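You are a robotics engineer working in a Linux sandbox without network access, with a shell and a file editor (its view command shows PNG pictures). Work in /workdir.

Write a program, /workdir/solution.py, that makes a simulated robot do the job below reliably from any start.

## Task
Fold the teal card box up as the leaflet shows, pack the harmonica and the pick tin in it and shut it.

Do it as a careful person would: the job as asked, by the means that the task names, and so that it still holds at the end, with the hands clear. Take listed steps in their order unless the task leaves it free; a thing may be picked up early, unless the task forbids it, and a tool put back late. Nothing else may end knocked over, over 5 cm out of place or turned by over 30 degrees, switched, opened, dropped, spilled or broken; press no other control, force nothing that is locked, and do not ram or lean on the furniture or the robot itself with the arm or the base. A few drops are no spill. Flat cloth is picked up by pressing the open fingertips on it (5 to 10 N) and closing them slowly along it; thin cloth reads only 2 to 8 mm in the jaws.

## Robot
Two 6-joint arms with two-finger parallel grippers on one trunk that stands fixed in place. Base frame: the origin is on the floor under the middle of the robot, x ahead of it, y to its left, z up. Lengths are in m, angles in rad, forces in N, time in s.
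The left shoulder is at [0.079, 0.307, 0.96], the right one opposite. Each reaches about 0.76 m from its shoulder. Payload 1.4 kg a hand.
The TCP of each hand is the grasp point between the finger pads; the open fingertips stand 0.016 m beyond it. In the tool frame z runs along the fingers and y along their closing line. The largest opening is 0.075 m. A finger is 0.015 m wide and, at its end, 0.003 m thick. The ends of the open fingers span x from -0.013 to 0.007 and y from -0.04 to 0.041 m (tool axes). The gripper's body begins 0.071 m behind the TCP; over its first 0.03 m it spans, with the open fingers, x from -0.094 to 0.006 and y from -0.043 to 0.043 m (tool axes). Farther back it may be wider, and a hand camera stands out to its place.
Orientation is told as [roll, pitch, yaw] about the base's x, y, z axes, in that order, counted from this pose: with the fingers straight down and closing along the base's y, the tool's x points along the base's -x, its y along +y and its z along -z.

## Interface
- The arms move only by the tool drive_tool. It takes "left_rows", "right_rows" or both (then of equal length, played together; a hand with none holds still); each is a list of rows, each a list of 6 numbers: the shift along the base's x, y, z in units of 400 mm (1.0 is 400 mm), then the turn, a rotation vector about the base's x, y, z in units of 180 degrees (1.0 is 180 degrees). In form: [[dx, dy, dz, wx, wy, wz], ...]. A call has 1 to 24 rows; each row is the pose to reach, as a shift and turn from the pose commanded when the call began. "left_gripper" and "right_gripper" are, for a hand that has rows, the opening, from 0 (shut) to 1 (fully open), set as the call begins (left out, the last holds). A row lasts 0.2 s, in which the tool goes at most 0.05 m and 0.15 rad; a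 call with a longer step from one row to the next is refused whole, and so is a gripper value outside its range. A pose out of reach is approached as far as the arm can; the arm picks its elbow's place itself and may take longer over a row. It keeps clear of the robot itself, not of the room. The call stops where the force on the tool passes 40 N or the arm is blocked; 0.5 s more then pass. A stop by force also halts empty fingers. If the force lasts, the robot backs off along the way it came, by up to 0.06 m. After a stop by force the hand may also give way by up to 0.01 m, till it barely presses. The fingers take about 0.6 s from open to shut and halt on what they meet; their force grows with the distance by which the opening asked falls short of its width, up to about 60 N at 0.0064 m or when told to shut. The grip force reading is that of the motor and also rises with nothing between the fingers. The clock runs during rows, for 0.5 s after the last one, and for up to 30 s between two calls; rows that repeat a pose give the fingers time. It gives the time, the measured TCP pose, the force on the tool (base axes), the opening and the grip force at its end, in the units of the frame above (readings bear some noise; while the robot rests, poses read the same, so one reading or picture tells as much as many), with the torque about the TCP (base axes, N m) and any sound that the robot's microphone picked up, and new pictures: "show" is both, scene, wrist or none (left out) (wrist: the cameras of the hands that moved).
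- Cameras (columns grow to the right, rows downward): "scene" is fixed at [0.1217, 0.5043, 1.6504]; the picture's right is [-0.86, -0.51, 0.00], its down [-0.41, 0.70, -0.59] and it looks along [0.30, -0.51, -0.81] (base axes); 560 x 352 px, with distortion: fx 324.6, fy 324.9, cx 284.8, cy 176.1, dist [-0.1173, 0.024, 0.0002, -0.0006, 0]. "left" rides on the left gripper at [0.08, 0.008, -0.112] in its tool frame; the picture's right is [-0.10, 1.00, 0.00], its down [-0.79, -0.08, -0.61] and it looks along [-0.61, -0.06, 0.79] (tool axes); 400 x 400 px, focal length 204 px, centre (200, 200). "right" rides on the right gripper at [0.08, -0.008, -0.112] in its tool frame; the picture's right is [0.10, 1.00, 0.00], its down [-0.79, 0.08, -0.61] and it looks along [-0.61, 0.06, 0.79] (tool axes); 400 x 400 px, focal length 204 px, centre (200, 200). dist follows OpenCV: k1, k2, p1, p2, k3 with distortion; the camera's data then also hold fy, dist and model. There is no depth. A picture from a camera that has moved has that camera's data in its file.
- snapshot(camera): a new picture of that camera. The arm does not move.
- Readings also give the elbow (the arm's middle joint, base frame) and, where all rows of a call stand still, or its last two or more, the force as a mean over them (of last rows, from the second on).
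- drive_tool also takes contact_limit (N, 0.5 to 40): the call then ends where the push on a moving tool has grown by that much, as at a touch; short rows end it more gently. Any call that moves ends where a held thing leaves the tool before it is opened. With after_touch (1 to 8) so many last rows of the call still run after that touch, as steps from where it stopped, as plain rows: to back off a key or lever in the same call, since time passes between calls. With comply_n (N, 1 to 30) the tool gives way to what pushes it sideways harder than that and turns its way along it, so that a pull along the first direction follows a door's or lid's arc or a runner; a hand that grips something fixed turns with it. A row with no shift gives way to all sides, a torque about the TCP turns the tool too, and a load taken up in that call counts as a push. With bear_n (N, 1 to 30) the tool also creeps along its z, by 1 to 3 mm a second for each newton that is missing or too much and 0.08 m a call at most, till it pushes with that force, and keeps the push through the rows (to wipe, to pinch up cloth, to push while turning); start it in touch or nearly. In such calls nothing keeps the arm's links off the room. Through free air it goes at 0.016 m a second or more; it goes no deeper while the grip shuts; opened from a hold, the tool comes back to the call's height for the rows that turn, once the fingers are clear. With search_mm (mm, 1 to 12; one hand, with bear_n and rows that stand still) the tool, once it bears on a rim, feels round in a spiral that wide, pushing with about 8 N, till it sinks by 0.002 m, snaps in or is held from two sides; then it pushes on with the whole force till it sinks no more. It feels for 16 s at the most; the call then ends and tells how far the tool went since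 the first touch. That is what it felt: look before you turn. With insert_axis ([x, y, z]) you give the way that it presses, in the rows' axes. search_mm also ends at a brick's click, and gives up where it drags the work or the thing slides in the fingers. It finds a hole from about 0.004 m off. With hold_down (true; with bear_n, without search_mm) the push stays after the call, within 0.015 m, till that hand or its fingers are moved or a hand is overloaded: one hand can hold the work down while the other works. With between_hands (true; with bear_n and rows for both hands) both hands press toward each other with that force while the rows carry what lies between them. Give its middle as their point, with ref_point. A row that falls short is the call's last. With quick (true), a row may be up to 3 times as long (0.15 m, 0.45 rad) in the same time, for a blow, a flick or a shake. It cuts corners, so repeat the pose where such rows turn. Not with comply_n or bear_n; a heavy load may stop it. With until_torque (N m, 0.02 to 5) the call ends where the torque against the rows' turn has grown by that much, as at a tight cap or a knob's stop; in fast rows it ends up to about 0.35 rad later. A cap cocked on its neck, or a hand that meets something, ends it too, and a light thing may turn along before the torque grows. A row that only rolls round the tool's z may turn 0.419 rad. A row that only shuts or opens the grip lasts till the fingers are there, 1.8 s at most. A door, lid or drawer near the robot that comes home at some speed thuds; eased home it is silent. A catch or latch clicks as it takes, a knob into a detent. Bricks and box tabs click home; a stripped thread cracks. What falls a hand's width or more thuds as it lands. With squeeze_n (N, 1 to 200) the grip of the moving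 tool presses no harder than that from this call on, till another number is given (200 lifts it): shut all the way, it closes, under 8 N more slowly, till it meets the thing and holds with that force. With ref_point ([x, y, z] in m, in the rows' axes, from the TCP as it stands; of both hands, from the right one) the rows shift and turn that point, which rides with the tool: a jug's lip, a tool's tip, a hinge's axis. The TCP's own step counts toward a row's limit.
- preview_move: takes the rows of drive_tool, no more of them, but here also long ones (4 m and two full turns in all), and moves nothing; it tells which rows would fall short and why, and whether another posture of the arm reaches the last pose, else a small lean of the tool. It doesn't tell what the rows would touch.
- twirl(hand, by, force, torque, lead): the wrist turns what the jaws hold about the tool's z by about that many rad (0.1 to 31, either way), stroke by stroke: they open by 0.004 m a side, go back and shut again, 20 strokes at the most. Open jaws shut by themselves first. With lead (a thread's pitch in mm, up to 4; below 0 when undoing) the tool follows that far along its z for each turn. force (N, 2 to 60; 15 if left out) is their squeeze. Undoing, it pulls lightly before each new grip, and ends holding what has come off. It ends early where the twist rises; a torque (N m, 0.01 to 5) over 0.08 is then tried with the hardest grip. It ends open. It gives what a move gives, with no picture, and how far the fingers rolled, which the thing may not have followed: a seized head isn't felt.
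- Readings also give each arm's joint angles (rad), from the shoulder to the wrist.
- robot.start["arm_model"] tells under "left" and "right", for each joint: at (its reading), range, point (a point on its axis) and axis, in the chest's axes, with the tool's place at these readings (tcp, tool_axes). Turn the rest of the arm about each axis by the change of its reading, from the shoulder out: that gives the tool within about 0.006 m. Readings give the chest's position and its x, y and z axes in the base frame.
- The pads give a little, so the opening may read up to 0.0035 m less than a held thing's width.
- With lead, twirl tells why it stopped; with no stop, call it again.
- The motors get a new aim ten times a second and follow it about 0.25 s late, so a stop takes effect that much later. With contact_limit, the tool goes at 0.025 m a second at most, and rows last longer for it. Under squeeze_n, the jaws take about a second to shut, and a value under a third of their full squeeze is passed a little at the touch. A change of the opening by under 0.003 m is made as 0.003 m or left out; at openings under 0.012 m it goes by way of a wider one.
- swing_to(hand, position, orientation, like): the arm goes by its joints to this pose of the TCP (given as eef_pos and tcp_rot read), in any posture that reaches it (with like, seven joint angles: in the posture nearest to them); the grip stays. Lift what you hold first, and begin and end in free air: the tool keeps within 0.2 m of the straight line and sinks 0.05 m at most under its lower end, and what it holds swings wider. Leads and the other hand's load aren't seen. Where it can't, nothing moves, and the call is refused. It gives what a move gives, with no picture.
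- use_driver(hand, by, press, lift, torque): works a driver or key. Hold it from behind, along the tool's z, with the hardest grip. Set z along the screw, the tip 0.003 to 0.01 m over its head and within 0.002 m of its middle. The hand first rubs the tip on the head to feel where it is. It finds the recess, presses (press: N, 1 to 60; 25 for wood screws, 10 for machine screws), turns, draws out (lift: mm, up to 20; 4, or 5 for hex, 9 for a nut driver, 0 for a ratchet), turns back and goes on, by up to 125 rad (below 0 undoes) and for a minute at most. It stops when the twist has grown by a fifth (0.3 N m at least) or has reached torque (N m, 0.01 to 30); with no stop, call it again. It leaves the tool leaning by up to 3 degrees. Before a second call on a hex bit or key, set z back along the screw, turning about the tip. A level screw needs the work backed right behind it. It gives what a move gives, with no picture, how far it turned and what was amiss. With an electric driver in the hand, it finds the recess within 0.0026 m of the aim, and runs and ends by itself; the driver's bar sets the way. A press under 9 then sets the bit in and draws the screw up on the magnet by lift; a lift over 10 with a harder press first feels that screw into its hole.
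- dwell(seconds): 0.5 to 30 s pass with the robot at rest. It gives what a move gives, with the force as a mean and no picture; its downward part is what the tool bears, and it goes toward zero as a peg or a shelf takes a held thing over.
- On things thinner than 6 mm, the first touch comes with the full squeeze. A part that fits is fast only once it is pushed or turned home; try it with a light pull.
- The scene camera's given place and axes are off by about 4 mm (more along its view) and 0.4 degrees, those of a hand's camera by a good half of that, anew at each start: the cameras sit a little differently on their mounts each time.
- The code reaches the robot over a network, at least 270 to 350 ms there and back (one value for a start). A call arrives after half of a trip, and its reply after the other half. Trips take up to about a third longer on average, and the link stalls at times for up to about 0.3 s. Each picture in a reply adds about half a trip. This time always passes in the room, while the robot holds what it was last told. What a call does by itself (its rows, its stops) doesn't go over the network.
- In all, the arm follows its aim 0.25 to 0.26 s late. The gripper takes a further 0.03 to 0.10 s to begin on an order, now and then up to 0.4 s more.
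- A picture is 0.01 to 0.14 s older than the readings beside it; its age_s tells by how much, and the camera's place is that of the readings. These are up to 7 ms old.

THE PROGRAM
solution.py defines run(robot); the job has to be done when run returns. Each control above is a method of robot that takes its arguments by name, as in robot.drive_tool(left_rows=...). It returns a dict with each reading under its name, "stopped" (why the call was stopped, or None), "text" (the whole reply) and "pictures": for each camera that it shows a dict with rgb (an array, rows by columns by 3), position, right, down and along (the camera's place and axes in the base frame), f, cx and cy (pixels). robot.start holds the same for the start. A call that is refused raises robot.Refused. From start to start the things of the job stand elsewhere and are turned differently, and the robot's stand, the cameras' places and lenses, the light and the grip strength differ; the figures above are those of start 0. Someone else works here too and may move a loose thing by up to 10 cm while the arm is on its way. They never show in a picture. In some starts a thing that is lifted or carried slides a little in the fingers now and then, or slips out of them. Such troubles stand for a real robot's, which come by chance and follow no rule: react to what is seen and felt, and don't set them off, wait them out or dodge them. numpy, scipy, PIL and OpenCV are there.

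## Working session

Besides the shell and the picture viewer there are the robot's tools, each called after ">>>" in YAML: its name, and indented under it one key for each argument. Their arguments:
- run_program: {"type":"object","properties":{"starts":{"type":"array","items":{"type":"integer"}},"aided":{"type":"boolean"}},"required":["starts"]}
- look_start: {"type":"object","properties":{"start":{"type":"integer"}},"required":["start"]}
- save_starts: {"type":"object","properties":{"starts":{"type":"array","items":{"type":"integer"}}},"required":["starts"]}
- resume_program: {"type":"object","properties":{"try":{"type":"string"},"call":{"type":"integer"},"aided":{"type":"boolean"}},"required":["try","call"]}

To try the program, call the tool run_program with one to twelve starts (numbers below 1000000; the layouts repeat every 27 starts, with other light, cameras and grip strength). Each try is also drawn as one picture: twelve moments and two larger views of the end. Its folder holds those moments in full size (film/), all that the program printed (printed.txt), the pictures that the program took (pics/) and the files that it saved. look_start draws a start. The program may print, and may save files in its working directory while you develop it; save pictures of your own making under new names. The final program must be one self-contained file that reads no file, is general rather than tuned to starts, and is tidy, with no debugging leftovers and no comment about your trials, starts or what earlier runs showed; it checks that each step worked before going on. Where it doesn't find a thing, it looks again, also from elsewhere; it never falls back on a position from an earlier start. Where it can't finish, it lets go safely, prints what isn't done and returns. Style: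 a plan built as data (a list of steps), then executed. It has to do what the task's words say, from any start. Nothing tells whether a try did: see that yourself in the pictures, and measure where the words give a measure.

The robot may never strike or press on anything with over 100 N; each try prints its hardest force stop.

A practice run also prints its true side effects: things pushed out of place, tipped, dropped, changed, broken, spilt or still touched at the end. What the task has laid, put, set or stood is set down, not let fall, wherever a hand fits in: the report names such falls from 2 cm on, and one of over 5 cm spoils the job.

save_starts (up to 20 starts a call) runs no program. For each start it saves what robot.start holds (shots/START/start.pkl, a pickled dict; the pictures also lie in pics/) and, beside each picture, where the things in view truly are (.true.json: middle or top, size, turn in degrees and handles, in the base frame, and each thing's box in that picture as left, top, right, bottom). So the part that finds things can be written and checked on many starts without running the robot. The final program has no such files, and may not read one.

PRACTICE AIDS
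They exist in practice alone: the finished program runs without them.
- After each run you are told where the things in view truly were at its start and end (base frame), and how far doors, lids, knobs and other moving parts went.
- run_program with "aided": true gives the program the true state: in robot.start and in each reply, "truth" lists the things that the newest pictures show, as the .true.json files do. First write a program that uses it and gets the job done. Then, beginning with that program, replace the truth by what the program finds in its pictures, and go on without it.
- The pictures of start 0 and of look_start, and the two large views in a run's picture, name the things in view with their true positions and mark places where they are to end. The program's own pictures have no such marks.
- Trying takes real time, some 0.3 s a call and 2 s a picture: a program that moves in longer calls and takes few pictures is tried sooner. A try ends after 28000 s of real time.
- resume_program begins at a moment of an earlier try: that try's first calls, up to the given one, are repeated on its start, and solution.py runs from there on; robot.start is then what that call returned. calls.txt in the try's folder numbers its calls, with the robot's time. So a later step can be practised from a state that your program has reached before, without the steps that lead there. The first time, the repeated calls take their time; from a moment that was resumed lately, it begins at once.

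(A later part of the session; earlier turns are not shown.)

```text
truly, at the start (base frame, m): teal card box middle [0.483, -0.065, 0.751], turned -66.0 degrees; harmonica middle [0.505, 0.283, 0.76], turned 7.0 degrees; teal card box inside top [0.484, -0.064, 0.753], turned -66.0 degrees; pick tin middle [0.502, -0.263, 0.759], turned -94.0 degrees; teal card box left front ear middle [0.362, 0.002, 0.751], turned to -0.0 degrees (shut 90.0, open 0.0); teal card box left side middle [0.438, 0.035, 0.751], turned to -0.0 degrees (shut 90.0, open 0.0); teal card box left back ear middle [0.51, 0.068, 0.751], turned to 0.0 degrees (shut 90.0, open 0.0); teal card box front wall middle [0.409, -0.098, 0.751], turned to -0.0 degrees (shut 90.0, open 0.0); teal card box wall top middle [0.385, -0.109, 0.751], turned to -0.0 degrees (shut 90.0, open 0.0); teal card box inner wall middle [0.361, -0.12, 0.751], turned to -0.0 degrees (shut 90.0, open 0.0); teal card box left lid wing middle [0.586, 0.09, 0.751], turned to 0.0 degrees (shut 90.0, open 0.0); teal card box back wall middle [0.556, -0.032, 0.751], turned to -0.0 degrees (shut 90.0, open 0.0); teal card box lid middle [0.624, -0.002, 0.751], turned to -0.0 degrees (shut 90.0, open 0.0); teal card box right front ear middle [0.452, -0.199, 0.751], turned to -0.0 degrees (shut 90.0, open 0.0); teal card box right side middle [0.528, -0.166, 0.751], turned to -0.0 degrees (shut 90.0, open 0.0); red plug middle [0.612, -0.483, 0.757], turned 90.0 degrees
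truly, at the end (base frame, m): teal card box wall top middle [0.403, -0.076, 0.799], turned to 88.3 degrees (shut 90.0, open 0.0); teal card box front wall middle [0.403, -0.079, 0.775], turned to 89.4 degrees (shut 90.0, open 0.0); teal card box inner wall middle [0.403, -0.072, 0.776], turned to 90.8 degrees (shut 90.0, open 0.0); teal card box lid flap middle [0.403, -0.068, 0.776], turned to 85.4 degrees (shut 90.0, open 0.0); teal card box lid middle [0.405, -0.015, 0.797], turned to 94.2 degrees (shut 90.0, open 0.0); teal card box back wall middle [0.406, 0.035, 0.775], turned to 87.4 degrees (shut 90.0, open 0.0); teal card box right side middle [0.491, -0.025, 0.775], turned to 89.6 degrees (shut 90.0, open 0.0); teal card box left side middle [0.318, -0.02, 0.775], turned to 89.6 degrees (shut 90.0, open 0.0); orange t-shirt middle [0.735, 0.369, 0.784], its own corners (two of the hem, then the upper outer ends) [[0.814, 0.373, 0.751], [0.744, 0.361, 0.751], [0.681, 0.464, 0.751], [0.788, 0.307, 0.751]], the middle of its top edge [0.654, 0.381, 0.76], 17% lying open; box leaflet middle [0.856, -0.082, 0.883], turned -104.0 degrees
truly, parts that move: teal card box left front ear turns from 90 (shut) to 0 (open) degrees: -0 at the start, -21.8 to 146.9 on the way, 89.6 at the end; teal card box left side turns from 90 (shut) to 0 (open) degrees: -0 at the start, -0 to 144 on the way, 89.6 at the end; teal card box left back ear turns from 90 (shut) to 0 (open) degrees: 0 at the start, -21.7 to 148.7 on the way, 89.4 at the end; teal card box front wall turns from 90 (shut) to 0 (open) degrees: -0 at the start, -0 to 92.3 on the way, 89.4 at the end; teal card box wall top turns from 90 (shut) to 0 (open) degrees: -0 at the start, -0.1 to 97.6 on the way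, 88.3 at the end; teal card box inner wall turns from 90 (shut) to 0 (open) degrees: -0 at the start, -0.1 to 108.6 on the way, 90.8 at the end; teal card box left lid wing turns from 90 (shut) to 0 (open) degrees: 0 at the start, 0 to 172 on the way, 93 at the end; teal card box back wall turns from 90 (shut) to 0 (open) degrees: -0 at the start, -1 to 90.5 on the way, 87.4 at the end
lock the inner wall: stopped in row 1 (right hand): the held thing left the tool; the commanded pose is now the measured one
lock the inner wall: stopped in row 1 (right hand): the held thing left the tool; the commanded pose is now the measured one
The box is folded, packed and shut.

start 151: the program ran to its end; ended at 615 s after 293 calls; force stops 2, the hardest at 40 N; side effects: none; picture: runs/103_start151/film.png
truly, at the start (base frame, m): teal card box middle [0.442, -0.027, 0.751], turned -10.0 degrees; harmonica middle [0.465, 0.302, 0.76], turned 9.0 degrees; teal card box inside top [0.442, -0.025, 0.753], turned -10.0 degrees; pick tin middle [0.485, -0.234, 0.759], turned -88.0 degrees; teal card box left back ear middle [0.348, 0.071, 0.751], turned to 0.0 degrees (shut 90.0, open 0.0); teal card box left lid wing middle [0.372, 0.146, 0.751], turned to 0.0 degrees (shut 90.0, open 0.0); teal card box left side middle [0.334, -0.008, 0.751], turned to -0.0 degrees (shut 90.0, open 0.0); teal card box left front ear middle [0.32, -0.089, 0.751], turned to -0.0 degrees (shut 90.0, open 0.0); teal card box back wall middle [0.456, 0.052, 0.751], turned to -0.0 degrees (shut 90.0, open 0.0); teal card box lid middle [0.469, 0.126, 0.751], turned to -0.0 degrees (shut 90.0, open 0.0); teal card box lid flap middle [0.481, 0.196, 0.751], turned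 to 0.0 degrees (shut 90.0, open 0.0); teal card box front wall middle [0.428, -0.106, 0.751], turned to -0.0 degrees (shut 90.0, open 0.0); green plug middle [0.562, -0.474, 0.757], turned 90.0 degrees; red plug middle [0.562, -0.433, 0.757], turned 90.0 degrees; green plug middle [0.562, -0.516, 0.757], turned 90.0 degrees; red plug middle [0.562, -0.391, 0.757], turned 90.0 degrees
truly, at the end (base frame, m): teal card box wall top middle [0.385, -0.076, 0.799], turned to 86.5 degrees (shut 90.0, open 0.0); teal card box front wall middle [0.385, -0.079, 0.775], turned to 89.4 degrees (shut 90.0, open 0.0); teal card box lid flap middle [0.385, -0.067, 0.777], turned to 85.8 degrees (shut 90.0, open 0.0); teal card box inner wall middle [0.385, -0.072, 0.776], turned to 92.6 degrees (shut 90.0, open 0.0); teal card box lid middle [0.385, -0.015, 0.797], turned to 93.8 degrees (shut 90.0, open 0.0); teal card box back wall middle [0.384, 0.036, 0.775], turned to 87.4 degrees (shut 90.0, open 0.0); teal card box right side middle [0.471, -0.021, 0.775], turned to 89.5 degrees (shut 90.0, open 0.0); teal card box left side middle [0.298, -0.023, 0.775], turned to 89.4 degrees (shut 90.0, open 0.0); box leaflet middle [0.862, 0.051, 0.883], turned -101.0 degrees; orange t-shirt middle [0.685, 0.419, 0.784], its own corners (two of the hem, then the upper outer ends) [[0.764, 0.423, 0.751], [0.694, 0.411, 0.751], [0.631, 0.514, 0.751], [0.738, 0.357, 0.751]], the middle of its top edge [0.604, 0.431, 0.76], 17% lying open
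truly, parts that move: teal card box left back ear turns from 90 (shut) to 0 (open) degrees: 0 at the start, -24.4 to 149.8 on the way, 89.4 at the end; teal card box left lid wing turns from 90 (shut) to 0 (open) degrees: 0 at the start, -0.2 to 172 on the way, 93 at the end; teal card box left side turns from 90 (shut) to 0 (open) degrees: -0 at the start, -0 to 144.9 on the way, 89.4 at the end; teal card box left front ear turns from 90 (shut) to 0 (open) degrees: -0 at the start, -24.4 to 148.5 on the way, 89.6 at the end; teal card box back wall turns from 90 (shut) to 0 (open) degrees: -0 at the start, -0.6 to 90.5 on the way, 87.4 at the end; teal card box lid turns from 90 (shut) to 0 (open) degrees: -0 at the start, -1.4 to 93.8 on the way, 93.8 at the end; teal card box lid flap turns from 90 (shut) to 0 (open) degrees: 0 at the start, 0 to 114.8 on the way, 85.8 at the end; teal card box front wall turns from 90 (shut) to 0 (open) degrees: -0 at the start, -0 to 92.5 on the way, 89.4 at the end
The box is folded, packed and shut.

start 152: the program ran to its end; ended at 629 s after 298 calls; force stops 0; side effects: none; picture: runs/103_start152/film.png
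truly, at the start (base frame, m): teal card box middle [0.425, 0.056, 0.751], turned -95.0 degrees; harmonica middle [0.44, 0.288, 0.76], turned 178.0 degrees; teal card box inside top [0.427, 0.056, 0.753], turned -95.0 degrees; pick tin middle [0.453, -0.138, 0.759], turned -65.0 degrees; teal card box left front ear middle [0.353, 0.173, 0.751], turned to -0.0 degrees (shut 90.0, open 0.0); teal card box left side middle [0.435, 0.166, 0.751], turned to -0.0 degrees (shut 90.0, open 0.0); teal card box wall top middle [0.318, 0.066, 0.751], turned to -0.0 degrees (shut 90.0, open 0.0); teal card box inner wall middle [0.292, 0.068, 0.751], turned to -0.0 degrees (shut 90.0, open 0.0); teal card box front wall middle [0.345, 0.063, 0.751], turned to -0.0 degrees (shut 90.0, open 0.0); teal card box left back ear middle [0.514, 0.159, 0.751], turned to 0.0 degrees (shut 90.0, open 0.0); teal card box back wall middle [0.505, 0.049, 0.751], turned to -0.0 degrees (shut 90.0, open 0.0); teal card box right front ear middle [0.334, -0.046, 0.751], turned to -0.0 degrees (shut 90.0, open 0.0); green plug middle [0.562, -0.424, 0.757], turned 90.0 degrees; teal card box left lid wing middle [0.591, 0.141, 0.751], turned to 0.0 degrees (shut 90.0, open 0.0); green plug middle [0.562, -0.466, 0.757], turned 90.0 degrees; red plug middle [0.562, -0.383, 0.757], turned 90.0 degrees
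truly, at the end (base frame, m): teal card box wall top middle [0.385, -0.076, 0.799], turned to 88.2 degrees (shut 90.0, open 0.0); teal card box front wall middle [0.385, -0.079, 0.775], turned to 89.4 degrees (shut 90.0, open 0.0); teal card box lid flap middle [0.385, -0.068, 0.777], turned to 85.8 degrees (shut 90.0, open 0.0); teal card box inner wall middle [0.385, -0.072, 0.776], turned to 91.0 degrees (shut 90.0, open 0.0); teal card box lid middle [0.384, -0.015, 0.797], turned to 93.8 degrees (shut 90.0, open 0.0); teal card box back wall middle [0.384, 0.035, 0.775], turned to 87.4 degrees (shut 90.0, open 0.0); teal card box right side middle [0.471, -0.022, 0.775], turned to 89.5 degrees (shut 90.0, open 0.0); teal card box left side middle [0.297, -0.023, 0.775], turned to 89.5 degrees (shut 90.0, open 0.0); box leaflet middle [0.798, 0.057, 0.883], turned -76.0 degrees; red patch lead middle [0.691, -0.362, 0.753]
truly, parts that move: teal card box left front ear turns from 90 (shut) to 0 (open) degrees: -0 at the start, -25 to 148.6 on the way, 89.6 at the end; teal card box left side turns from 90 (shut) to 0 (open) degrees: -0 at the start, -0 to 145.2 on the way, 89.5 at the end; teal card box wall top turns from 90 (shut) to 0 (open) degrees: -0 at the start, -0 to 98.2 on the way, 88.2 at the end; teal card box inner wall turns from 90 (shut) to 0 (open) degrees: -0 at the start, -0 to 110.1 on the way, 91 at the end; teal card box front wall turns from 90 (shut) to 0 (open) degrees: -0 at the start, -0 to 92 on the way, 89.4 at the end; teal card box left back ear turns from 90 (shut) to 0 (open) degrees: 0 at the start, -24.9 to 150 on the way, 89.4 at the end; teal card box back wall turns from 90 (shut) to 0 (open) degrees: -0 at the start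, -0.8 to 90.5 on the way, 87.4 at the end; teal card box right front ear turns from 90 (shut) to 0 (open) degrees: -0 at the start, -25.3 to 148.6 on the way, 89.6 at the end
The box is folded, packed and shut.

start 154: the program ran to its end; ended at 668 s after 318 calls; force stops 0; side effects: none; picture: runs/103_start154/film.png
truly, at the start (base frame, m): teal card box middle [0.467, -0.079, 0.751], turned -60.0 degrees; harmonica middle [0.425, 0.218, 0.76], turned 114.0 degrees; teal card box inside top [0.468, -0.078, 0.753], turned -60.0 degrees; pick tin middle [0.457, -0.28, 0.759], turned -85.0 degrees; teal card box inner wall middle [0.351, -0.146, 0.751], turned to -0.0 degrees (shut 90.0, open 0.0); teal card box wall top middle [0.374, -0.133, 0.751], turned to -0.0 degrees (shut 90.0, open 0.0); teal card box front wall middle [0.397, -0.119, 0.751], turned to -0.0 degrees (shut 90.0, open 0.0); teal card box right front ear middle [0.451, -0.215, 0.751], turned to -0.0 degrees (shut 90.0, open 0.0); teal card box left front ear middle [0.34, -0.025, 0.751], turned to -0.0 degrees (shut 90.0, open 0.0); teal card box right side middle [0.522, -0.174, 0.751], turned to -0.0 degrees (shut 90.0, open 0.0); teal card box left side middle [0.411, 0.017, 0.751], turned to -0.0 degrees (shut 90.0, open 0.0); teal card box back wall middle [0.536, -0.038, 0.751], turned to -0.0 degrees (shut 90.0, open 0.0); teal card box right back ear middle [0.591, -0.134, 0.751], turned to 0.0 degrees (shut 90.0, open 0.0); teal card box left back ear middle [0.48, 0.056, 0.751], turned to 0.0 degrees (shut 90.0, open 0.0); teal card box lid middle [0.601, -0.001, 0.751], turned to -0.0 degrees (shut 90.0, open 0.0); teal card box right lid wing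 middle [0.653, -0.085, 0.751], turned to 0.0 degrees (shut 90.0, open 0.0)
truly, at the end (base frame, m): teal card box wall top middle [0.39, -0.076, 0.799], turned to 85.1 degrees (shut 90.0, open 0.0); teal card box front wall middle [0.39, -0.08, 0.775], turned to 89.4 degrees (shut 90.0, open 0.0); teal card box inner wall middle [0.39, -0.072, 0.776], turned to 94.0 degrees (shut 90.0, open 0.0); teal card box lid flap middle [0.39, -0.068, 0.777], turned to 85.7 degrees (shut 90.0, open 0.0); teal card box lid middle [0.39, -0.016, 0.797], turned to 93.9 degrees (shut 90.0, open 0.0); teal card box back wall middle [0.39, 0.035, 0.775], turned to 87.4 degrees (shut 90.0, open 0.0); teal card box right side middle [0.477, -0.023, 0.775], turned to 89.4 degrees (shut 90.0, open 0.0); teal card box left side middle [0.303, -0.023, 0.775], turned to 89.4 degrees (shut 90.0, open 0.0); box leaflet middle [0.807, -0.042, 0.883], turned -94.0 degrees; orange t-shirt middle [0.685, 0.369, 0.784], its own corners (two of the hem, then the upper outer ends) [[0.764, 0.373, 0.751], [0.694, 0.361, 0.751], [0.631, 0.464, 0.751], [0.738, 0.307, 0.751]], the middle of its top edge [0.604, 0.381, 0.76], 17% lying open
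truly, parts that move: teal card box inner wall turns from 90 (shut) to 0 (open) degrees: -0 at the start, -0 to 110.2 on the way, 94 at the end; teal card box wall top turns from 90 (shut) to 0 (open) degrees: -0 at the start, -0 to 87.6 on the way, 85.1 at the end; teal card box front wall turns from 90 (shut) to 0 (open) degrees: -0 at the start, -0 to 92.2 on the way, 89.4 at the end; teal card box right front ear turns from 90 (shut) to 0 (open) degrees: -0 at the start, -19.4 to 147.1 on the way, 89.6 at the end; teal card box left front ear turns from 90 (shut) to 0 (open) degrees: -0 at the start, -25.1 to 146.7 on the way, 89.6 at the end; teal card box right side turns from 90 (shut) to 0 (open) degrees: -0 at the start, -0 to 143.1 on the way, 89.4 at the end; teal card box left side turns from 90 (shut) to 0 (open) degrees: -0 at the start, -0 to 145.2 on the way, 89.4 at the end; teal card box back wall turns from 90 (shut) to 0 (open) degrees: -0 at the start, -0.8 to 90.5 on the way, 87.4 at the end
pack the pick tin: the fingers missed the pick tin
The box is folded, packed and shut.

start 155: the program ran to its end; ended at 685 s after 333 calls; force stops 0; side effects: none; picture: runs/103_start155/film.png
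truly, at the start (base frame, m): teal card box middle [0.441, 0.037, 0.751], turned 76.0 degrees; harmonica middle [0.457, 0.349, 0.76], turned -30.0 degrees; teal card box inside top [0.439, 0.037, 0.753], turned 76.0 degrees; pick tin middle [0.433, -0.193, 0.759], turned -54.0 degrees; teal card box left lid wing middle [0.264, -0.021, 0.751], turned to 0.0 degrees (shut 90.0, open 0.0); teal card box left back ear middle [0.337, -0.051, 0.751], turned to 0.0 degrees (shut 90.0, open 0.0); teal card box lid middle [0.29, 0.074, 0.751], turned to -0.0 degrees (shut 90.0, open 0.0); teal card box left side middle [0.414, -0.07, 0.751], turned to 0.0 degrees (shut 90.0, open 0.0); teal card box back wall middle [0.363, 0.056, 0.751], turned to -0.0 degrees (shut 90.0, open 0.0); teal card box lid flap middle [0.222, 0.091, 0.751], turned to -0.0 degrees (shut 90.0, open 0.0); teal card box left front ear middle [0.494, -0.09, 0.751], turned to -0.0 degrees (shut 90.0, open 0.0); teal card box right lid wing middle [0.311, 0.171, 0.751], turned to 0.0 degrees (shut 90.0, open 0.0); teal card box right back ear middle [0.39, 0.162, 0.751], turned to 0.0 degrees (shut 90.0, open 0.0); teal card box front wall middle [0.519, 0.017, 0.751], turned to -0.0 degrees (shut 90.0, open 0.0); teal card box right side middle [0.467, 0.143, 0.751], turned to -0.0 degrees (shut 90.0, open 0.0); teal card box wall top middle [0.545, 0.011, 0.751], turned to -0.0 degrees (shut 90.0, open 0.0)
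truly, at the end (base frame, m): teal card box wall top middle [0.387, -0.076, 0.799], turned to 87.2 degrees (shut 90.0, open 0.0); teal card box front wall middle [0.387, -0.079, 0.775], turned to 89.4 degrees (shut 90.0, open 0.0); teal card box inner wall middle [0.387, -0.072, 0.776], turned to 91.9 degrees (shut 90.0, open 0.0); teal card box lid flap middle [0.387, -0.068, 0.777], turned to 85.7 degrees (shut 90.0, open 0.0); teal card box lid middle [0.388, -0.015, 0.797], turned to 94.0 degrees (shut 90.0, open 0.0); teal card box back wall middle [0.389, 0.035, 0.775], turned to 87.4 degrees (shut 90.0, open 0.0); teal card box right side middle [0.474, -0.024, 0.775], turned to 89.6 degrees (shut 90.0, open 0.0); teal card box left side middle [0.301, -0.021, 0.775], turned to 89.5 degrees (shut 90.0, open 0.0); box leaflet middle [0.845, 0.013, 0.883], turned -107.0 degrees; orange t-shirt middle [0.685, 0.419, 0.784], its own corners (two of the hem, then the upper outer ends) [[0.764, 0.423, 0.751], [0.694, 0.411, 0.751], [0.631, 0.514, 0.751], [0.738, 0.357, 0.751]], the middle of its top edge [0.604, 0.431, 0.76], 17% lying open
truly, parts that move: teal card box left lid wing turns from 90 (shut) to 0 (open) degrees: 0 at the start, -0.2 to 172 on the way, 93.2 at the end; teal card box left back ear turns from 90 (shut) to 0 (open) degrees: 0 at the start, -21.6 to 149.7 on the way, 89.4 at the end; teal card box lid turns from 90 (shut) to 0 (open) degrees: -0 at the start, -0.8 to 94 on the way, 94 at the end; teal card box left side turns from 90 (shut) to 0 (open) degrees: 0 at the start, -0.1 to 143.9 on the way, 89.5 at the end; teal card box back wall turns from 90 (shut) to 0 (open) degrees: -0 at the start, -0.3 to 90.5 on the way, 87.4 at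 the end; teal card box lid flap turns from 90 (shut) to 0 (open) degrees: -0 at the start, -0 to 113.4 on the way, 85.7 at the end; teal card box left front ear turns from 90 (shut) to 0 (open) degrees: -0 at the start, -21.7 to 148.6 on the way, 89.6 at the end; teal card box right lid wing turns from 90 (shut) to 0 (open) degrees: 0 at the start, 0 to 172 on the way, 93 at the end
The box is folded, packed and shut.

start 157: the program ran to its end; ended at 669 s after 313 calls; force stops 0; side effects: none; picture: runs/103_start157/film.png
truly, at the start (base frame, m): teal card box middle [0.404, -0.121, 0.751], turned -29.0 degrees; harmonica middle [0.455, 0.21, 0.76], turned 77.0 degrees; teal card box inside top [0.405, -0.119, 0.753], turned -29.0 degrees; pick tin middle [0.474, -0.316, 0.759], turned -78.0 degrees; teal card box left back ear middle [0.346, 0.002, 0.751], turned to 0.0 degrees (shut 90.0, open 0.0); teal card box left lid wing middle [0.393, 0.065, 0.751], turned to 0.0 degrees (shut 90.0, open 0.0); teal card box left side middle [0.308, -0.068, 0.751], turned to -0.0 degrees (shut 90.0, open 0.0); teal card box left front ear middle [0.268, -0.14, 0.751], turned to -0.0 degrees (shut 90.0, open 0.0); teal card box back wall middle [0.443, -0.05, 0.751], turned to -0.0 degrees (shut 90.0, open 0.0); teal card box lid middle [0.479, 0.015, 0.751], turned to -0.0 degrees (shut 90.0, open 0.0); teal card box lid flap middle [0.513, 0.077, 0.751], turned to 0.0 degrees (shut 90.0, open 0.0); teal card box front wall middle [0.366, -0.191, 0.751], turned to -0.0 degrees (shut 90.0, open 0.0); teal card box wall top middle [0.353, -0.215, 0.751], turned to -0.0 degrees (shut 90.0, open 0.0); teal card box inner wall middle [0.34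, -0.238, 0.751], turned to -0.0 degrees (shut 90.0, open 0.0); teal card box right lid wing middle [0.567, -0.03, 0.751], turned to 0.0 degrees (shut 90.0, open 0.0); teal card box right back ear middle [0.539, -0.104, 0.751], turned to 0.0 degrees (shut 90.0, open 0.0)
truly, at the end (base frame, m): teal card box wall top middle [0.398, -0.076, 0.799], turned to 87.1 degrees (shut 90.0, open 0.0); teal card box front wall middle [0.398, -0.08, 0.775], turned to 89.4 degrees (shut 90.0, open 0.0); teal card box lid flap middle [0.398, -0.068, 0.777], turned to 85.8 degrees (shut 90.0, open 0.0); teal card box inner wall middle [0.398, -0.073, 0.776], turned to 92.1 degrees (shut 90.0, open 0.0); teal card box lid middle [0.399, -0.016, 0.797], turned to 93.8 degrees (shut 90.0, open 0.0); teal card box back wall middle [0.399, 0.035, 0.775], turned to 87.4 degrees (shut 90.0, open 0.0); teal card box right side middle [0.485, -0.024, 0.775], turned to 89.6 degrees (shut 90.0, open 0.0); teal card box left side middle [0.312, -0.022, 0.775], turned to 89.5 degrees (shut 90.0, open 0.0); orange t-shirt middle [0.685, 0.319, 0.784], its own corners (two of the hem, then the upper outer ends) [[0.764, 0.323, 0.751], [0.694, 0.311, 0.751], [0.631, 0.414, 0.751], [0.738, 0.257, 0.751]], the middle of its top edge [0.604, 0.331, 0.76], 17% lying open; box leaflet middle [0.865, 0.007, 0.883], turned -96.0 degrees
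truly, parts that move: teal card box left back ear turns from 90 (shut) to 0 (open) degrees: 0 at the start, -25.4 to 150.1 on the way, 89.4 at the end; teal card box left lid wing turns from 90 (shut) to 0 (open) degrees: 0 at the start, -0.1 to 172 on the way, 93.7 at the end; teal card box left side turns from 90 (shut) to 0 (open) degrees: -0 at the start, -0 to 145.3 on the way, 89.5 at the end; teal card box left front ear turns from 90 (shut) to 0 (open) degrees: -0 at the start, -25.4 to 146.4 on the way, 89.6 at the end; teal card box back wall turns from 90 (shut) to 0 (open) degrees: -0 at the start, -0.8 to 90.5 on the way, 87.4 at the end; teal card box lid turns from 90 (shut) to 0 (open) degrees: -0 at the start, -0.4 to 93.9 on the way, 93.8 at the end; teal card box lid flap turns from 90 (shut) to 0 (open) degrees: 0 at the start, 0 to 114.4 on the way, 85.8 at the end; teal card box front wall turns from 90 (shut) to 0 (open) degrees: -0 at the start, -0 to 92.1 on the way, 89.4 at the end
The box is folded, packed and shut.
```

```bash
cd /workdir; ls runs/103_start150 runs/103_start150/film; ls runs/103_start150/pics | tail -20; python3 - <<'EOF'
import cv2,glob,numpy as np
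rows=[]
for d in sorted(glob.glob('/workdir/runs/103_*')):
    L=sorted(glob.glob(d+'/pics/*_left.png')); R=sorted(glob.glob(d+'/pics/*_right.png'))
    # left pictures: last = after shutting, one before = after turning the box
    ims=[cv2.imread(f)[::-1,::-1] for f in (L[-3],L[-1])]
    im=np.hstack([cv2.resize(i,(300,300),interpolation=cv2.INTER_AREA) for i in ims]).copy()
    cv2.putText(im,d.split('start')[1],(3,16),0,.6,(0,255,255),2); rows.append(im)
cv2.imwrite('/workdir/v/m.png',np.vstack([np.hstack(rows[i:i+3]) for i in range(0,12,3)]))
EOF
```

```text
runs/103_start150:
calls.txt
film
film.png
pics
printed.txt
solution.py

runs/103_start150/film:
00_0s.png
01_17s.png
02_37s.png
03_103s.png
04_134s.png
05_171s.png
06_217s.png
07_277s.png
08_347s.png
09_478s.png
10_594s.png
11_721s.png
328_right.json
328_right.png
331_right.json
331_right.png
338_right.json
338_right.png
340_left.json
340_left.png
341_right.json
341_right.png
352_left.json
352_left.png
353_right.json
353_right.png
355_right.json
355_right.png
376_left.json
376_left.png
377_right.json
377_right.png
```

View /workdir/v/m.png

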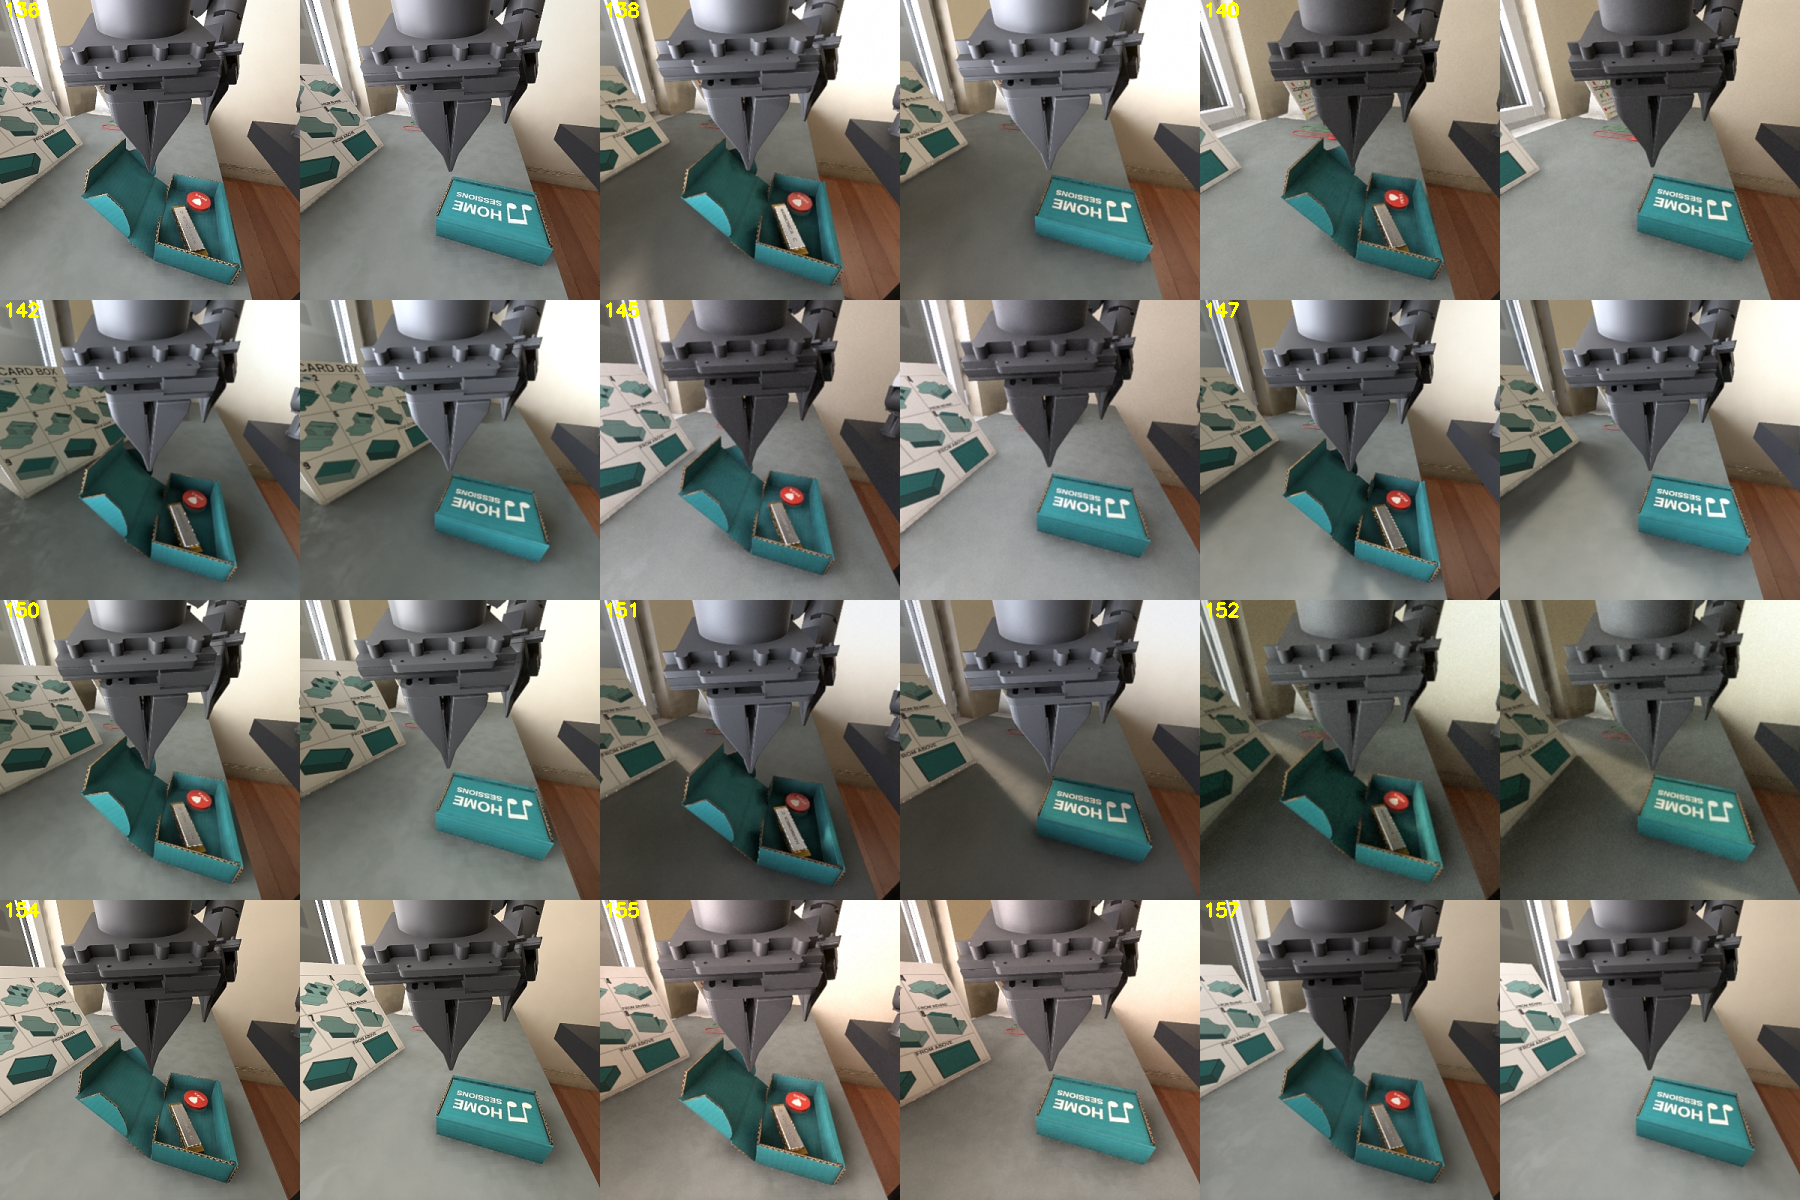

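```bash
cd /workdir; cp solution.py v/final_103.py; head -c 600 runs/103_start150/calls.txt; echo; grep -n -i 'stop\|left the tool\|click' runs/103_start150/calls.txt | cut -c1-220; echo; grep -n -i 'stop' runs/103_start151/calls.txt runs/103_start142/calls.txt | cut -c1-260
```

```text
1 1.2 s swing_to
2 2.8 s swing_to
3 4.6 s drive_tool
4 5.0 s snapshot
5 5.6 s snapshot
6 6.1 s snapshot
7 10.1 s swing_to
8 11.4 s swing_to
9 11.8 s snapshot
10 13.4 s swing_to
11 13.7 s snapshot
12 15.3 s swing_to
13 15.6 s snapshot
14 17.3 s swing_to
15 17.7 s snapshot
16 19.1 s swing_to
17 19.4 s snapshot
18 21.3 s swing_to
19 21.6 s snapshot
20 23.5 s swing_to
21 25.0 s swing_to
22 25.4 s snapshot
23 27.0 s swing_to
24 27.3 s snapshot
25 28.9 s swing_to
26 29.2 s snapshot
27 30.9 s swing_to
28 31.3 s snapshot
29 32.7 s swing_to
30 33.1 s snapshot
31 35.0 s swing_to
32 35.3 s snapshot
33 37
```

```bash
cd /workdir; v/mk "resume='auto'"; cat v/L v/S
```

```text
#!/bin/bash
# L run [grep-pattern] : log of a run
for d in /workdir/runs/$1*; do echo "##### $d"; grep -E "${2:-.}" $d/log.txt | cut -c1-${3:-190}; done
#!/bin/bash
# S run : steps that were repeated, troubles, and the wall top's angle over time
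for d in /workdir/runs/$1*; do echo "## $(basename $d) $(grep '^==' $d/log.txt | sed 's/== \[[0-9]*\] //;s/ (real.*//' | uniq -c | awk '$1>1{$1=$1; printf "%s; ",$0}') wt: $(grep TRUE $d/log.txt | grep -o 'wt=[0-9]*' | cut -c4- | uniq | tr '\n' ' ')"; grep -E 'PRINT|REFUSED|Traceback|passed its limit|out of reach|blocked|thud' $d/log.txt | grep -v 'ALL DONE' | cut -c1-200; done
```

>>> run_program:
  starts: [150,151,142]
  aided: true

```text
start 150: the program ran to its end; ended at 696 s after 317 calls; force stops 0; side effects: none; picture: runs/104_start150/film.png
truly, at the start (base frame, m): teal card box middle [0.483, -0.065, 0.751], turned -66.0 degrees; harmonica middle [0.505, 0.283, 0.76], turned 7.0 degrees; teal card box inside top [0.484, -0.064, 0.753], turned -66.0 degrees; pick tin middle [0.502, -0.263, 0.759], turned -94.0 degrees; teal card box left front ear middle [0.362, 0.002, 0.751], turned to -0.0 degrees (shut 90.0, open 0.0); teal card box left side middle [0.438, 0.035, 0.751], turned to -0.0 degrees (shut 90.0, open 0.0); teal card box left back ear middle [0.51, 0.068, 0.751], turned to 0.0 degrees (shut 90.0, open 0.0); teal card box front wall middle [0.409, -0.098, 0.751], turned to -0.0 degrees (shut 90.0, open 0.0); teal card box wall top middle [0.385, -0.109, 0.751], turned to -0.0 degrees (shut 90.0, open 0.0); teal card box inner wall middle [0.361, -0.12, 0.751], turned to -0.0 degrees (shut 90.0, open 0.0); teal card box left lid wing middle [0.586, 0.09, 0.751], turned to 0.0 degrees (shut 90.0, open 0.0); teal card box back wall middle [0.556, -0.032, 0.751], turned to -0.0 degrees (shut 90.0, open 0.0); teal card box lid middle [0.624, -0.002, 0.751], turned to -0.0 degrees (shut 90.0, open 0.0); teal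 card box right front ear middle [0.452, -0.199, 0.751], turned to -0.0 degrees (shut 90.0, open 0.0); teal card box right side middle [0.528, -0.166, 0.751], turned to -0.0 degrees (shut 90.0, open 0.0); red plug middle [0.612, -0.483, 0.757], turned 90.0 degrees
truly, at the end (base frame, m): teal card box wall top middle [0.404, -0.076, 0.799], turned to 87.4 degrees (shut 90.0, open 0.0); teal card box front wall middle [0.404, -0.079, 0.775], turned to 89.4 degrees (shut 90.0, open 0.0); teal card box inner wall middle [0.404, -0.072, 0.776], turned to 91.7 degrees (shut 90.0, open 0.0); teal card box lid flap middle [0.404, -0.067, 0.775], turned to 84.7 degrees (shut 90.0, open 0.0); teal card box lid middle [0.405, -0.015, 0.796], turned to 94.9 degrees (shut 90.0, open 0.0); teal card box back wall middle [0.406, 0.035, 0.775], turned to 87.5 degrees (shut 90.0, open 0.0); teal card box right side middle [0.492, -0.024, 0.775], turned to 89.6 degrees (shut 90.0, open 0.0); teal card box left side middle [0.318, -0.021, 0.775], turned to 89.6 degrees (shut 90.0, open 0.0); orange t-shirt middle [0.735, 0.369, 0.784], its own corners (two of the hem, then the upper outer ends) [[0.814, 0.373, 0.751], [0.744, 0.361, 0.751], [0.681, 0.464, 0.751], [0.788, 0.307, 0.751]], the middle of its top edge [0.654, 0.381, 0.76], 17% lying open; box leaflet middle [0.856, -0.082, 0.883], turned -104.0 degrees
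truly, parts that move: teal card box left front ear turns from 90 (shut) to 0 (open) degrees: -0 at the start, -20.5 to 145.8 on the way, 89.6 at the end; teal card box left side turns from 90 (shut) to 0 (open) degrees: -0 at the start, -0 to 143.5 on the way, 89.6 at the end; teal card box left back ear turns from 90 (shut) to 0 (open) degrees: 0 at the start, -20.4 to 149.2 on the way, 89.4 at the end; teal card box front wall turns from 90 (shut) to 0 (open) degrees: -0 at the start, -0 to 92.3 on the way, 89.4 at the end; teal card box wall top turns from 90 (shut) to 0 (open) degrees: -0 at the start, -0 to 97.7 on the way, 87.4 at the end; teal card box inner wall turns from 90 (shut) to 0 (open) degrees: -0 at the start, -0 to 108.2 on the way, 91.7 at the end; teal card box left lid wing turns from 90 (shut) to 0 (open) degrees: 0 at the start, 0 to 172 on the way, 92.9 at the end; teal card box back wall turns from 90 (shut) to 0 (open) degrees: -0 at the start, -1 to 90.5 on the way, 87.5 at the end
ALL DONE

start 151: the program ran to its end; ended at 621 s after 292 calls; force stops 0; side effects: none; picture: runs/104_start151/film.png
truly, at the start (base frame, m): teal card box middle [0.442, -0.027, 0.751], turned -10.0 degrees; harmonica middle [0.465, 0.302, 0.76], turned 9.0 degrees; teal card box inside top [0.442, -0.025, 0.753], turned -10.0 degrees; pick tin middle [0.485, -0.234, 0.759], turned -88.0 degrees; teal card box left back ear middle [0.348, 0.071, 0.751], turned to 0.0 degrees (shut 90.0, open 0.0); teal card box left lid wing middle [0.372, 0.146, 0.751], turned to 0.0 degrees (shut 90.0, open 0.0); teal card box left side middle [0.334, -0.008, 0.751], turned to -0.0 degrees (shut 90.0, open 0.0); teal card box left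 front ear middle [0.32, -0.089, 0.751], turned to -0.0 degrees (shut 90.0, open 0.0); teal card box back wall middle [0.456, 0.052, 0.751], turned to -0.0 degrees (shut 90.0, open 0.0); teal card box lid middle [0.469, 0.126, 0.751], turned to -0.0 degrees (shut 90.0, open 0.0); teal card box lid flap middle [0.481, 0.196, 0.751], turned to 0.0 degrees (shut 90.0, open 0.0); teal card box front wall middle [0.428, -0.106, 0.751], turned to -0.0 degrees (shut 90.0, open 0.0); green plug middle [0.562, -0.474, 0.757], turned 90.0 degrees; red plug middle [0.562, -0.433, 0.757], turned 90.0 degrees; green plug middle [0.562, -0.516, 0.757], turned 90.0 degrees; red plug middle [0.562, -0.391, 0.757], turned 90.0 degrees
truly, at the end (base frame, m): teal card box wall top middle [0.384, -0.072, 0.799], turned to 88.2 degrees (shut 90.0, open 0.0); teal card box front wall middle [0.384, -0.075, 0.775], turned to 89.4 degrees (shut 90.0, open 0.0); teal card box lid flap middle [0.384, -0.063, 0.777], turned to 85.8 degrees (shut 90.0, open 0.0); teal card box inner wall middle [0.384, -0.068, 0.776], turned to 91.0 degrees (shut 90.0, open 0.0); teal card box lid middle [0.385, -0.011, 0.797], turned to 93.8 degrees (shut 90.0, open 0.0); teal card box back wall middle [0.385, 0.039, 0.775], turned to 87.4 degrees (shut 90.0, open 0.0); teal card box right side middle [0.472, -0.019, 0.775], turned to 89.4 degrees (shut 90.0, open 0.0); teal card box left side middle [0.298, -0.017, 0.775], turned to 89.4 degrees (shut 90.0, open 0.0); box leaflet middle [0.862, 0.051, 0.883], turned -101.0 degrees; orange t-shirt middle [0.685, 0.419, 0.784], its own corners (two of the hem, then the upper outer ends) [[0.764, 0.423, 0.751], [0.694, 0.411, 0.751], [0.631, 0.514, 0.751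], [0.738, 0.357, 0.751]], the middle of its top edge [0.604, 0.431, 0.76], 17% lying open
truly, parts that move: teal card box left back ear turns from 90 (shut) to 0 (open) degrees: 0 at the start, -25.1 to 150.2 on the way, 89.4 at the end; teal card box left lid wing turns from 90 (shut) to 0 (open) degrees: 0 at the start, -0.2 to 172 on the way, 93.2 at the end; teal card box left side turns from 90 (shut) to 0 (open) degrees: -0 at the start, -0 to 145.2 on the way, 89.4 at the end; teal card box left front ear turns from 90 (shut) to 0 (open) degrees: -0 at the start, -25.1 to 148.8 on the way, 89.6 at the end; teal card box back wall turns from 90 (shut) to 0 (open) degrees: -0 at the start, -0.3 to 90.5 on the way, 87.4 at the end; teal card box lid turns from 90 (shut) to 0 (open) degrees: -0 at the start, -1.3 to 93.8 on the way, 93.8 at the end; teal card box lid flap turns from 90 (shut) to 0 (open) degrees: 0 at the start, -0.1 to 113.9 on the way, 85.8 at the end; teal card box front wall turns from 90 (shut) to 0 (open) degrees: -0 at the start, -0.1 to 92.2 on the way, 89.4 at the end
ALL DONE

start 142: the program ran to its end; ended at 694 s after 332 calls; force stops 1, the hardest at 40 N; side effects: none; picture: runs/104_start142/film.png
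truly, at the start (base frame, m): teal card box middle [0.435, -0.025, 0.751], turned -65.0 degrees; harmonica middle [0.367, 0.22, 0.76], turned 78.0 degrees; teal card box inside top [0.437, -0.025, 0.753], turned -65.0 degrees; pick tin middle [0.408, -0.298, 0.759], turned -80.0 degrees; teal card box right front ear middle [0.407, -0.16, 0.751], turned to -0.0 degrees (shut 90.0, open 0.0); teal card box inner wall middle [0.314, -0.082, 0.751], turned to -0.0 degrees (shut 90.0, open 0.0); teal card box wall top middle [0.338, -0.071, 0.751], turned to -0.0 degrees (shut 90.0, open 0.0); teal card box front wall middle [0.362, -0.059, 0.751], turned to -0.0 degrees (shut 90.0, open 0.0); teal card box left front ear middle [0.314, 0.04, 0.751], turned to -0.0 degrees (shut 90.0, open 0.0); teal card box right side middle [0.482, -0.125, 0.751], turned to -0.0 degrees (shut 90.0, open 0.0); teal card box left side middle [0.389, 0.075, 0.751], turned to -0.0 degrees (shut 90.0, open 0.0); teal card box left back ear middle [0.461, 0.108, 0.751], turned to 0.0 degrees (shut 90.0, open 0.0); teal card box right back ear middle [0.554, -0.091, 0.751], turned to 0.0 degrees (shut 90.0, open 0.0); teal card box back wall middle [0.508, 0.009, 0.751], turned to -0.0 degrees (shut 90.0, open 0.0); teal card box left lid wing middle [0.536, 0.131, 0.751], turned to 0.0 degrees (shut 90.0, open 0.0); teal card box right lid wing middle [0.62, -0.048, 0.751], turned to 0.0 degrees (shut 90.0, open 0.0)
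truly, at the end (base frame, m): teal card box wall top middle [0.386, -0.077, 0.799], turned to 87.7 degrees (shut 90.0, open 0.0); teal card box front wall middle [0.386, -0.08, 0.775], turned to 89.4 degrees (shut 90.0, open 0.0); teal card box lid flap middle [0.386, -0.069, 0.777], turned to 85.8 degrees (shut 90.0, open 0.0); teal card box inner wall middle [0.386, -0.073, 0.776], turned to 91.5 degrees (shut 90.0, open 0.0); teal card box lid middle [0.388, -0.016, 0.797], turned to 93.8 degrees (shut 90.0, open 0.0); teal card box back wall middle [0.389, 0.034, 0.775], turned to 87.4 degrees (shut 90.0, open 0.0); teal card box right side middle [0.474, -0.026, 0.775], turned to 89.5 degrees (shut 90.0, open 0.0); teal card box left side middle [0.301, -0.021, 0.775], turned to 89.4 degrees (shut 90.0, open 0.0); orange t-shirt middle [0.635, 0.319, 0.784], its own corners (two of the hem, then the upper outer ends) [[0.714, 0.323, 0.751], [0.644, 0.311, 0.751], [0.581, 0.414, 0.751], [0.688, 0.257, 0.751]], the middle of its top edge [0.554, 0.331, 0.76], 17% lying open; box leaflet middle [0.754, -0.181, 0.883], turned -104.0 degrees
truly, parts that move: teal card box right front ear turns from 90 (shut) to 0 (open) degrees: -0 at the start, -30.3 to 144.6 on the way, 89.6 at the end; teal card box inner wall turns from 90 (shut) to 0 (open) degrees: -0 at the start, -0 to 108.1 on the way, 91.5 at the end; teal card box wall top turns from 90 (shut) to 0 (open) degrees: -0 at the start, -0.2 to 94 on the way, 87.7 at the end; teal card box front wall turns from 90 (shut) to 0 (open) degrees: -0 at the start, -0.1 to 91.8 on the way, 89.4 at the end; teal card box left front ear turns from 90 (shut) to 0 (open) degrees: -0 at the start, -25.3 to 148 on the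 way, 89.6 at the end; teal card box right side turns from 90 (shut) to 0 (open) degrees: -0 at the start, -0 to 147.3 on the way, 89.5 at the end; teal card box left side turns from 90 (shut) to 0 (open) degrees: -0 at the start, -0 to 145.3 on the way, 89.4 at the end; teal card box left back ear turns from 90 (shut) to 0 (open) degrees: 0 at the start, -25.3 to 150.9 on the way, 89.4 at the end
clear the harmonica away: stopped in row 4 (left hand): the held thing left the tool; the commanded pose is now the measured one
ALL DONE
```

```bash
cd /workdir; v/S 104; sed -n '/fold the wall top over/,/fold the back wall up/p' runs/104_start150/log.txt | cut -c1-170; grep -B4 -A3 'passed its limit' runs/104_start142/log.txt | cut -c1-220
```

```text
## 104_start142 2 clear the harmonica away; 2 lay the blank in place; 2 fold the right side up;  wt: 29 88 89 88 
PRINT clear the harmonica away: stopped in row 4 (left hand): the held thing left the tool; the commanded pose is now the measured one
#143 270s l -61,-82,23 aim -71,-22,22 f 0,0,0 w5.5 |  stopped in row 6 (right hand): the force on the tool passed its limit at 40 N (the readings are from after the stop); the commanded pose is now th
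## 104_start150 2 lay the blank in place; 3 fold the back wall up;  wt: 48 87 90 89 87 
## 104_start151 2 lay the blank in place;  wt: 31 88 90 89 88 
== [145] fold the wall top over (real 501s)
#146 317s l -35,19,-2 aim -32,20,0 f 0,0,-18 w0.0 | r 23,-168,94 aim 21,-168,95 f 0,0,0 w0.0 | 
#147 320s r 19,-74,90 aim 21,-72,89 f 0,1,0 w0.0 | 
#148 322s r 19,-79,88 aim 21,-75,88 f 0,0,0 w53.4 | 
#149 324s r 23,-89,80 aim 21,-84,86 f 0,0,0 w53.4 | 
#150 328s r 23,-20,57 aim 21,-14,50 f 0,0,-3 w53.4 | 
#151 330s r 25,-25,39 aim 21,-14,50 f 0,0,-13 w53.6 | 
#152 332s r 22,-68,83 aim 21,-67,86 f 0,0,0 w53.6 | 
#153 334s r 22,-93,116 aim 21,-92,120 f 0,0,0 w53.6 | 
#154 336s l -33,21,77 aim -32,20,80 f 0,0,0 w0.0 | 
#155 338s l -87,58,177 aim -90,60,180 f 0,0,0 w0.0 | r 91,-0,180 aim 90,-0,180 f 0,0,0 w0.0 | 
   TRUE (428,-2,-90.0) rs=84 ls=85 rfe=84 lfe=83 rbe=85 lbe=68 fw=50 wt=48 iw=7  
   err (-16.2,0.5,0.1) lbe+14 fw+3 wt-4 [3.1s] share 0.97
== [157] lock the inner wall (real 544s)
#158 346s l -33,20,-1 aim -32,20,0 f 0,0,-18 w0.0 | r 23,-170,94 aim 21,-168,95 f 0,0,0 w0.0 | 
#159 348s r 24,-80,80 aim 21,-80,81 f 0,0,0 w54.2 | 
#160 352s r 23,-17,48 aim 21,-14,50 f -0,0,-4 w54.2 | 
  !! {'hands': '19@3/14'}
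#161 355s l -130,-31,108 aim -130,-30,110 f 0,0,0 w0.0 | 
#162 357s r 24,-21,35 aim 21,-14,41 f 0,0,-7 w51.3 | 
#163 358s r 24,-23,26 aim 21,-17,32 f 0,0,-7 w45.2 | 
#164 360s r 25,-27,19 aim 21,-23,23 f 0,0,-6 w37.4 | 
#165 362s r 24,-33,15 aim 21,-29,17 f 0,0,-5 w31.3 | 
#166 364s r 24,-39,14 aim 21,-38,13 f 0,0,-4 w22.0 | 
#167 366s r 23,-45,14 aim 21,-47,11 f 0,0,-3 w8.4 | 
#168 367s r 23,-46,14 aim 21,-47,11 f 0,0,-3 w8.4 | 
#169 370s l -62,-45,53 aim -62,-47,49 f 0,0,0 w0.0 | 
#170 371s l -64,-46,49 aim -62,-47,48 f 0,0,-10 w0.0 | 
#171 374s l -65,-51,44 aim -62,-47,48 f 0,0,-22 w0.0 | 
#172 376s r 24,-46,14 aim 21,-47,11 f 0,0,-3 w12.5 |  heard: click, click
#173 378s l -76,-50,68 aim -76,-47,72 f 0,0,0 w0.0 | 
#174 379s r 21,-45,13 aim 21,-47,11 f 0,0,0 w12.5 | 
#175 381s r 21,-47,13 aim 21,-47,11 f 0,0,0 w75.1 | 
#176 382s r 23,-52,85 aim 21,-52,90 f 0,0,0 w75.1 | 
#177 386s l -90,60,182 aim -90,60,180 f 0,0,0 w0.0 | r 90,-0,180 aim 90,-0,180 f 0,0,0 w0.0 | 
   TRUE (430,-3,-90.0) rs=89 ls=89 rfe=90 lfe=90 rbe=85 lbe=69 fw=89 wt=87 iw=92  
   err (-18.5,-0.7,-0.2) lbe+11 [1.8s] share 0.96
== [179] fold the back wall up (real 617s)
== [139] fold the left ears in (real 386s)
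#140 263s r 50,-3,-1 aim 50,0,0 f 0,0,-14 w0.0 | 
#141 267s l -95,-89,24 aim -95,-89,22 f 0,0,0 w44.9 | 
#142 268s l -74,-90,24 aim -75,-87,22 f 0,0,0 w5.5 | 
#143 270s l -61,-82,23 aim -71,-22,22 f 0,0,0 w5.5 |  stopped in row 6 (right hand): the force on the tool passed its limit at 40 N (the readings are from after the stop); the commanded pose is now the measured one
#144 275s l -67,-18,25 aim -71,-22,22 f 0,0,0 w5.5 | r 51,-1,-1 aim 50,0,0 f 0,0,-14 w0.0 | 
#145 278s l -65,-22,23 aim -71,-22,22 f 0,0,0 w2.2 | 
#146 280s l -55,-52,24 aim -53,-52,22 f 0,0,0 w11.0 | 
```

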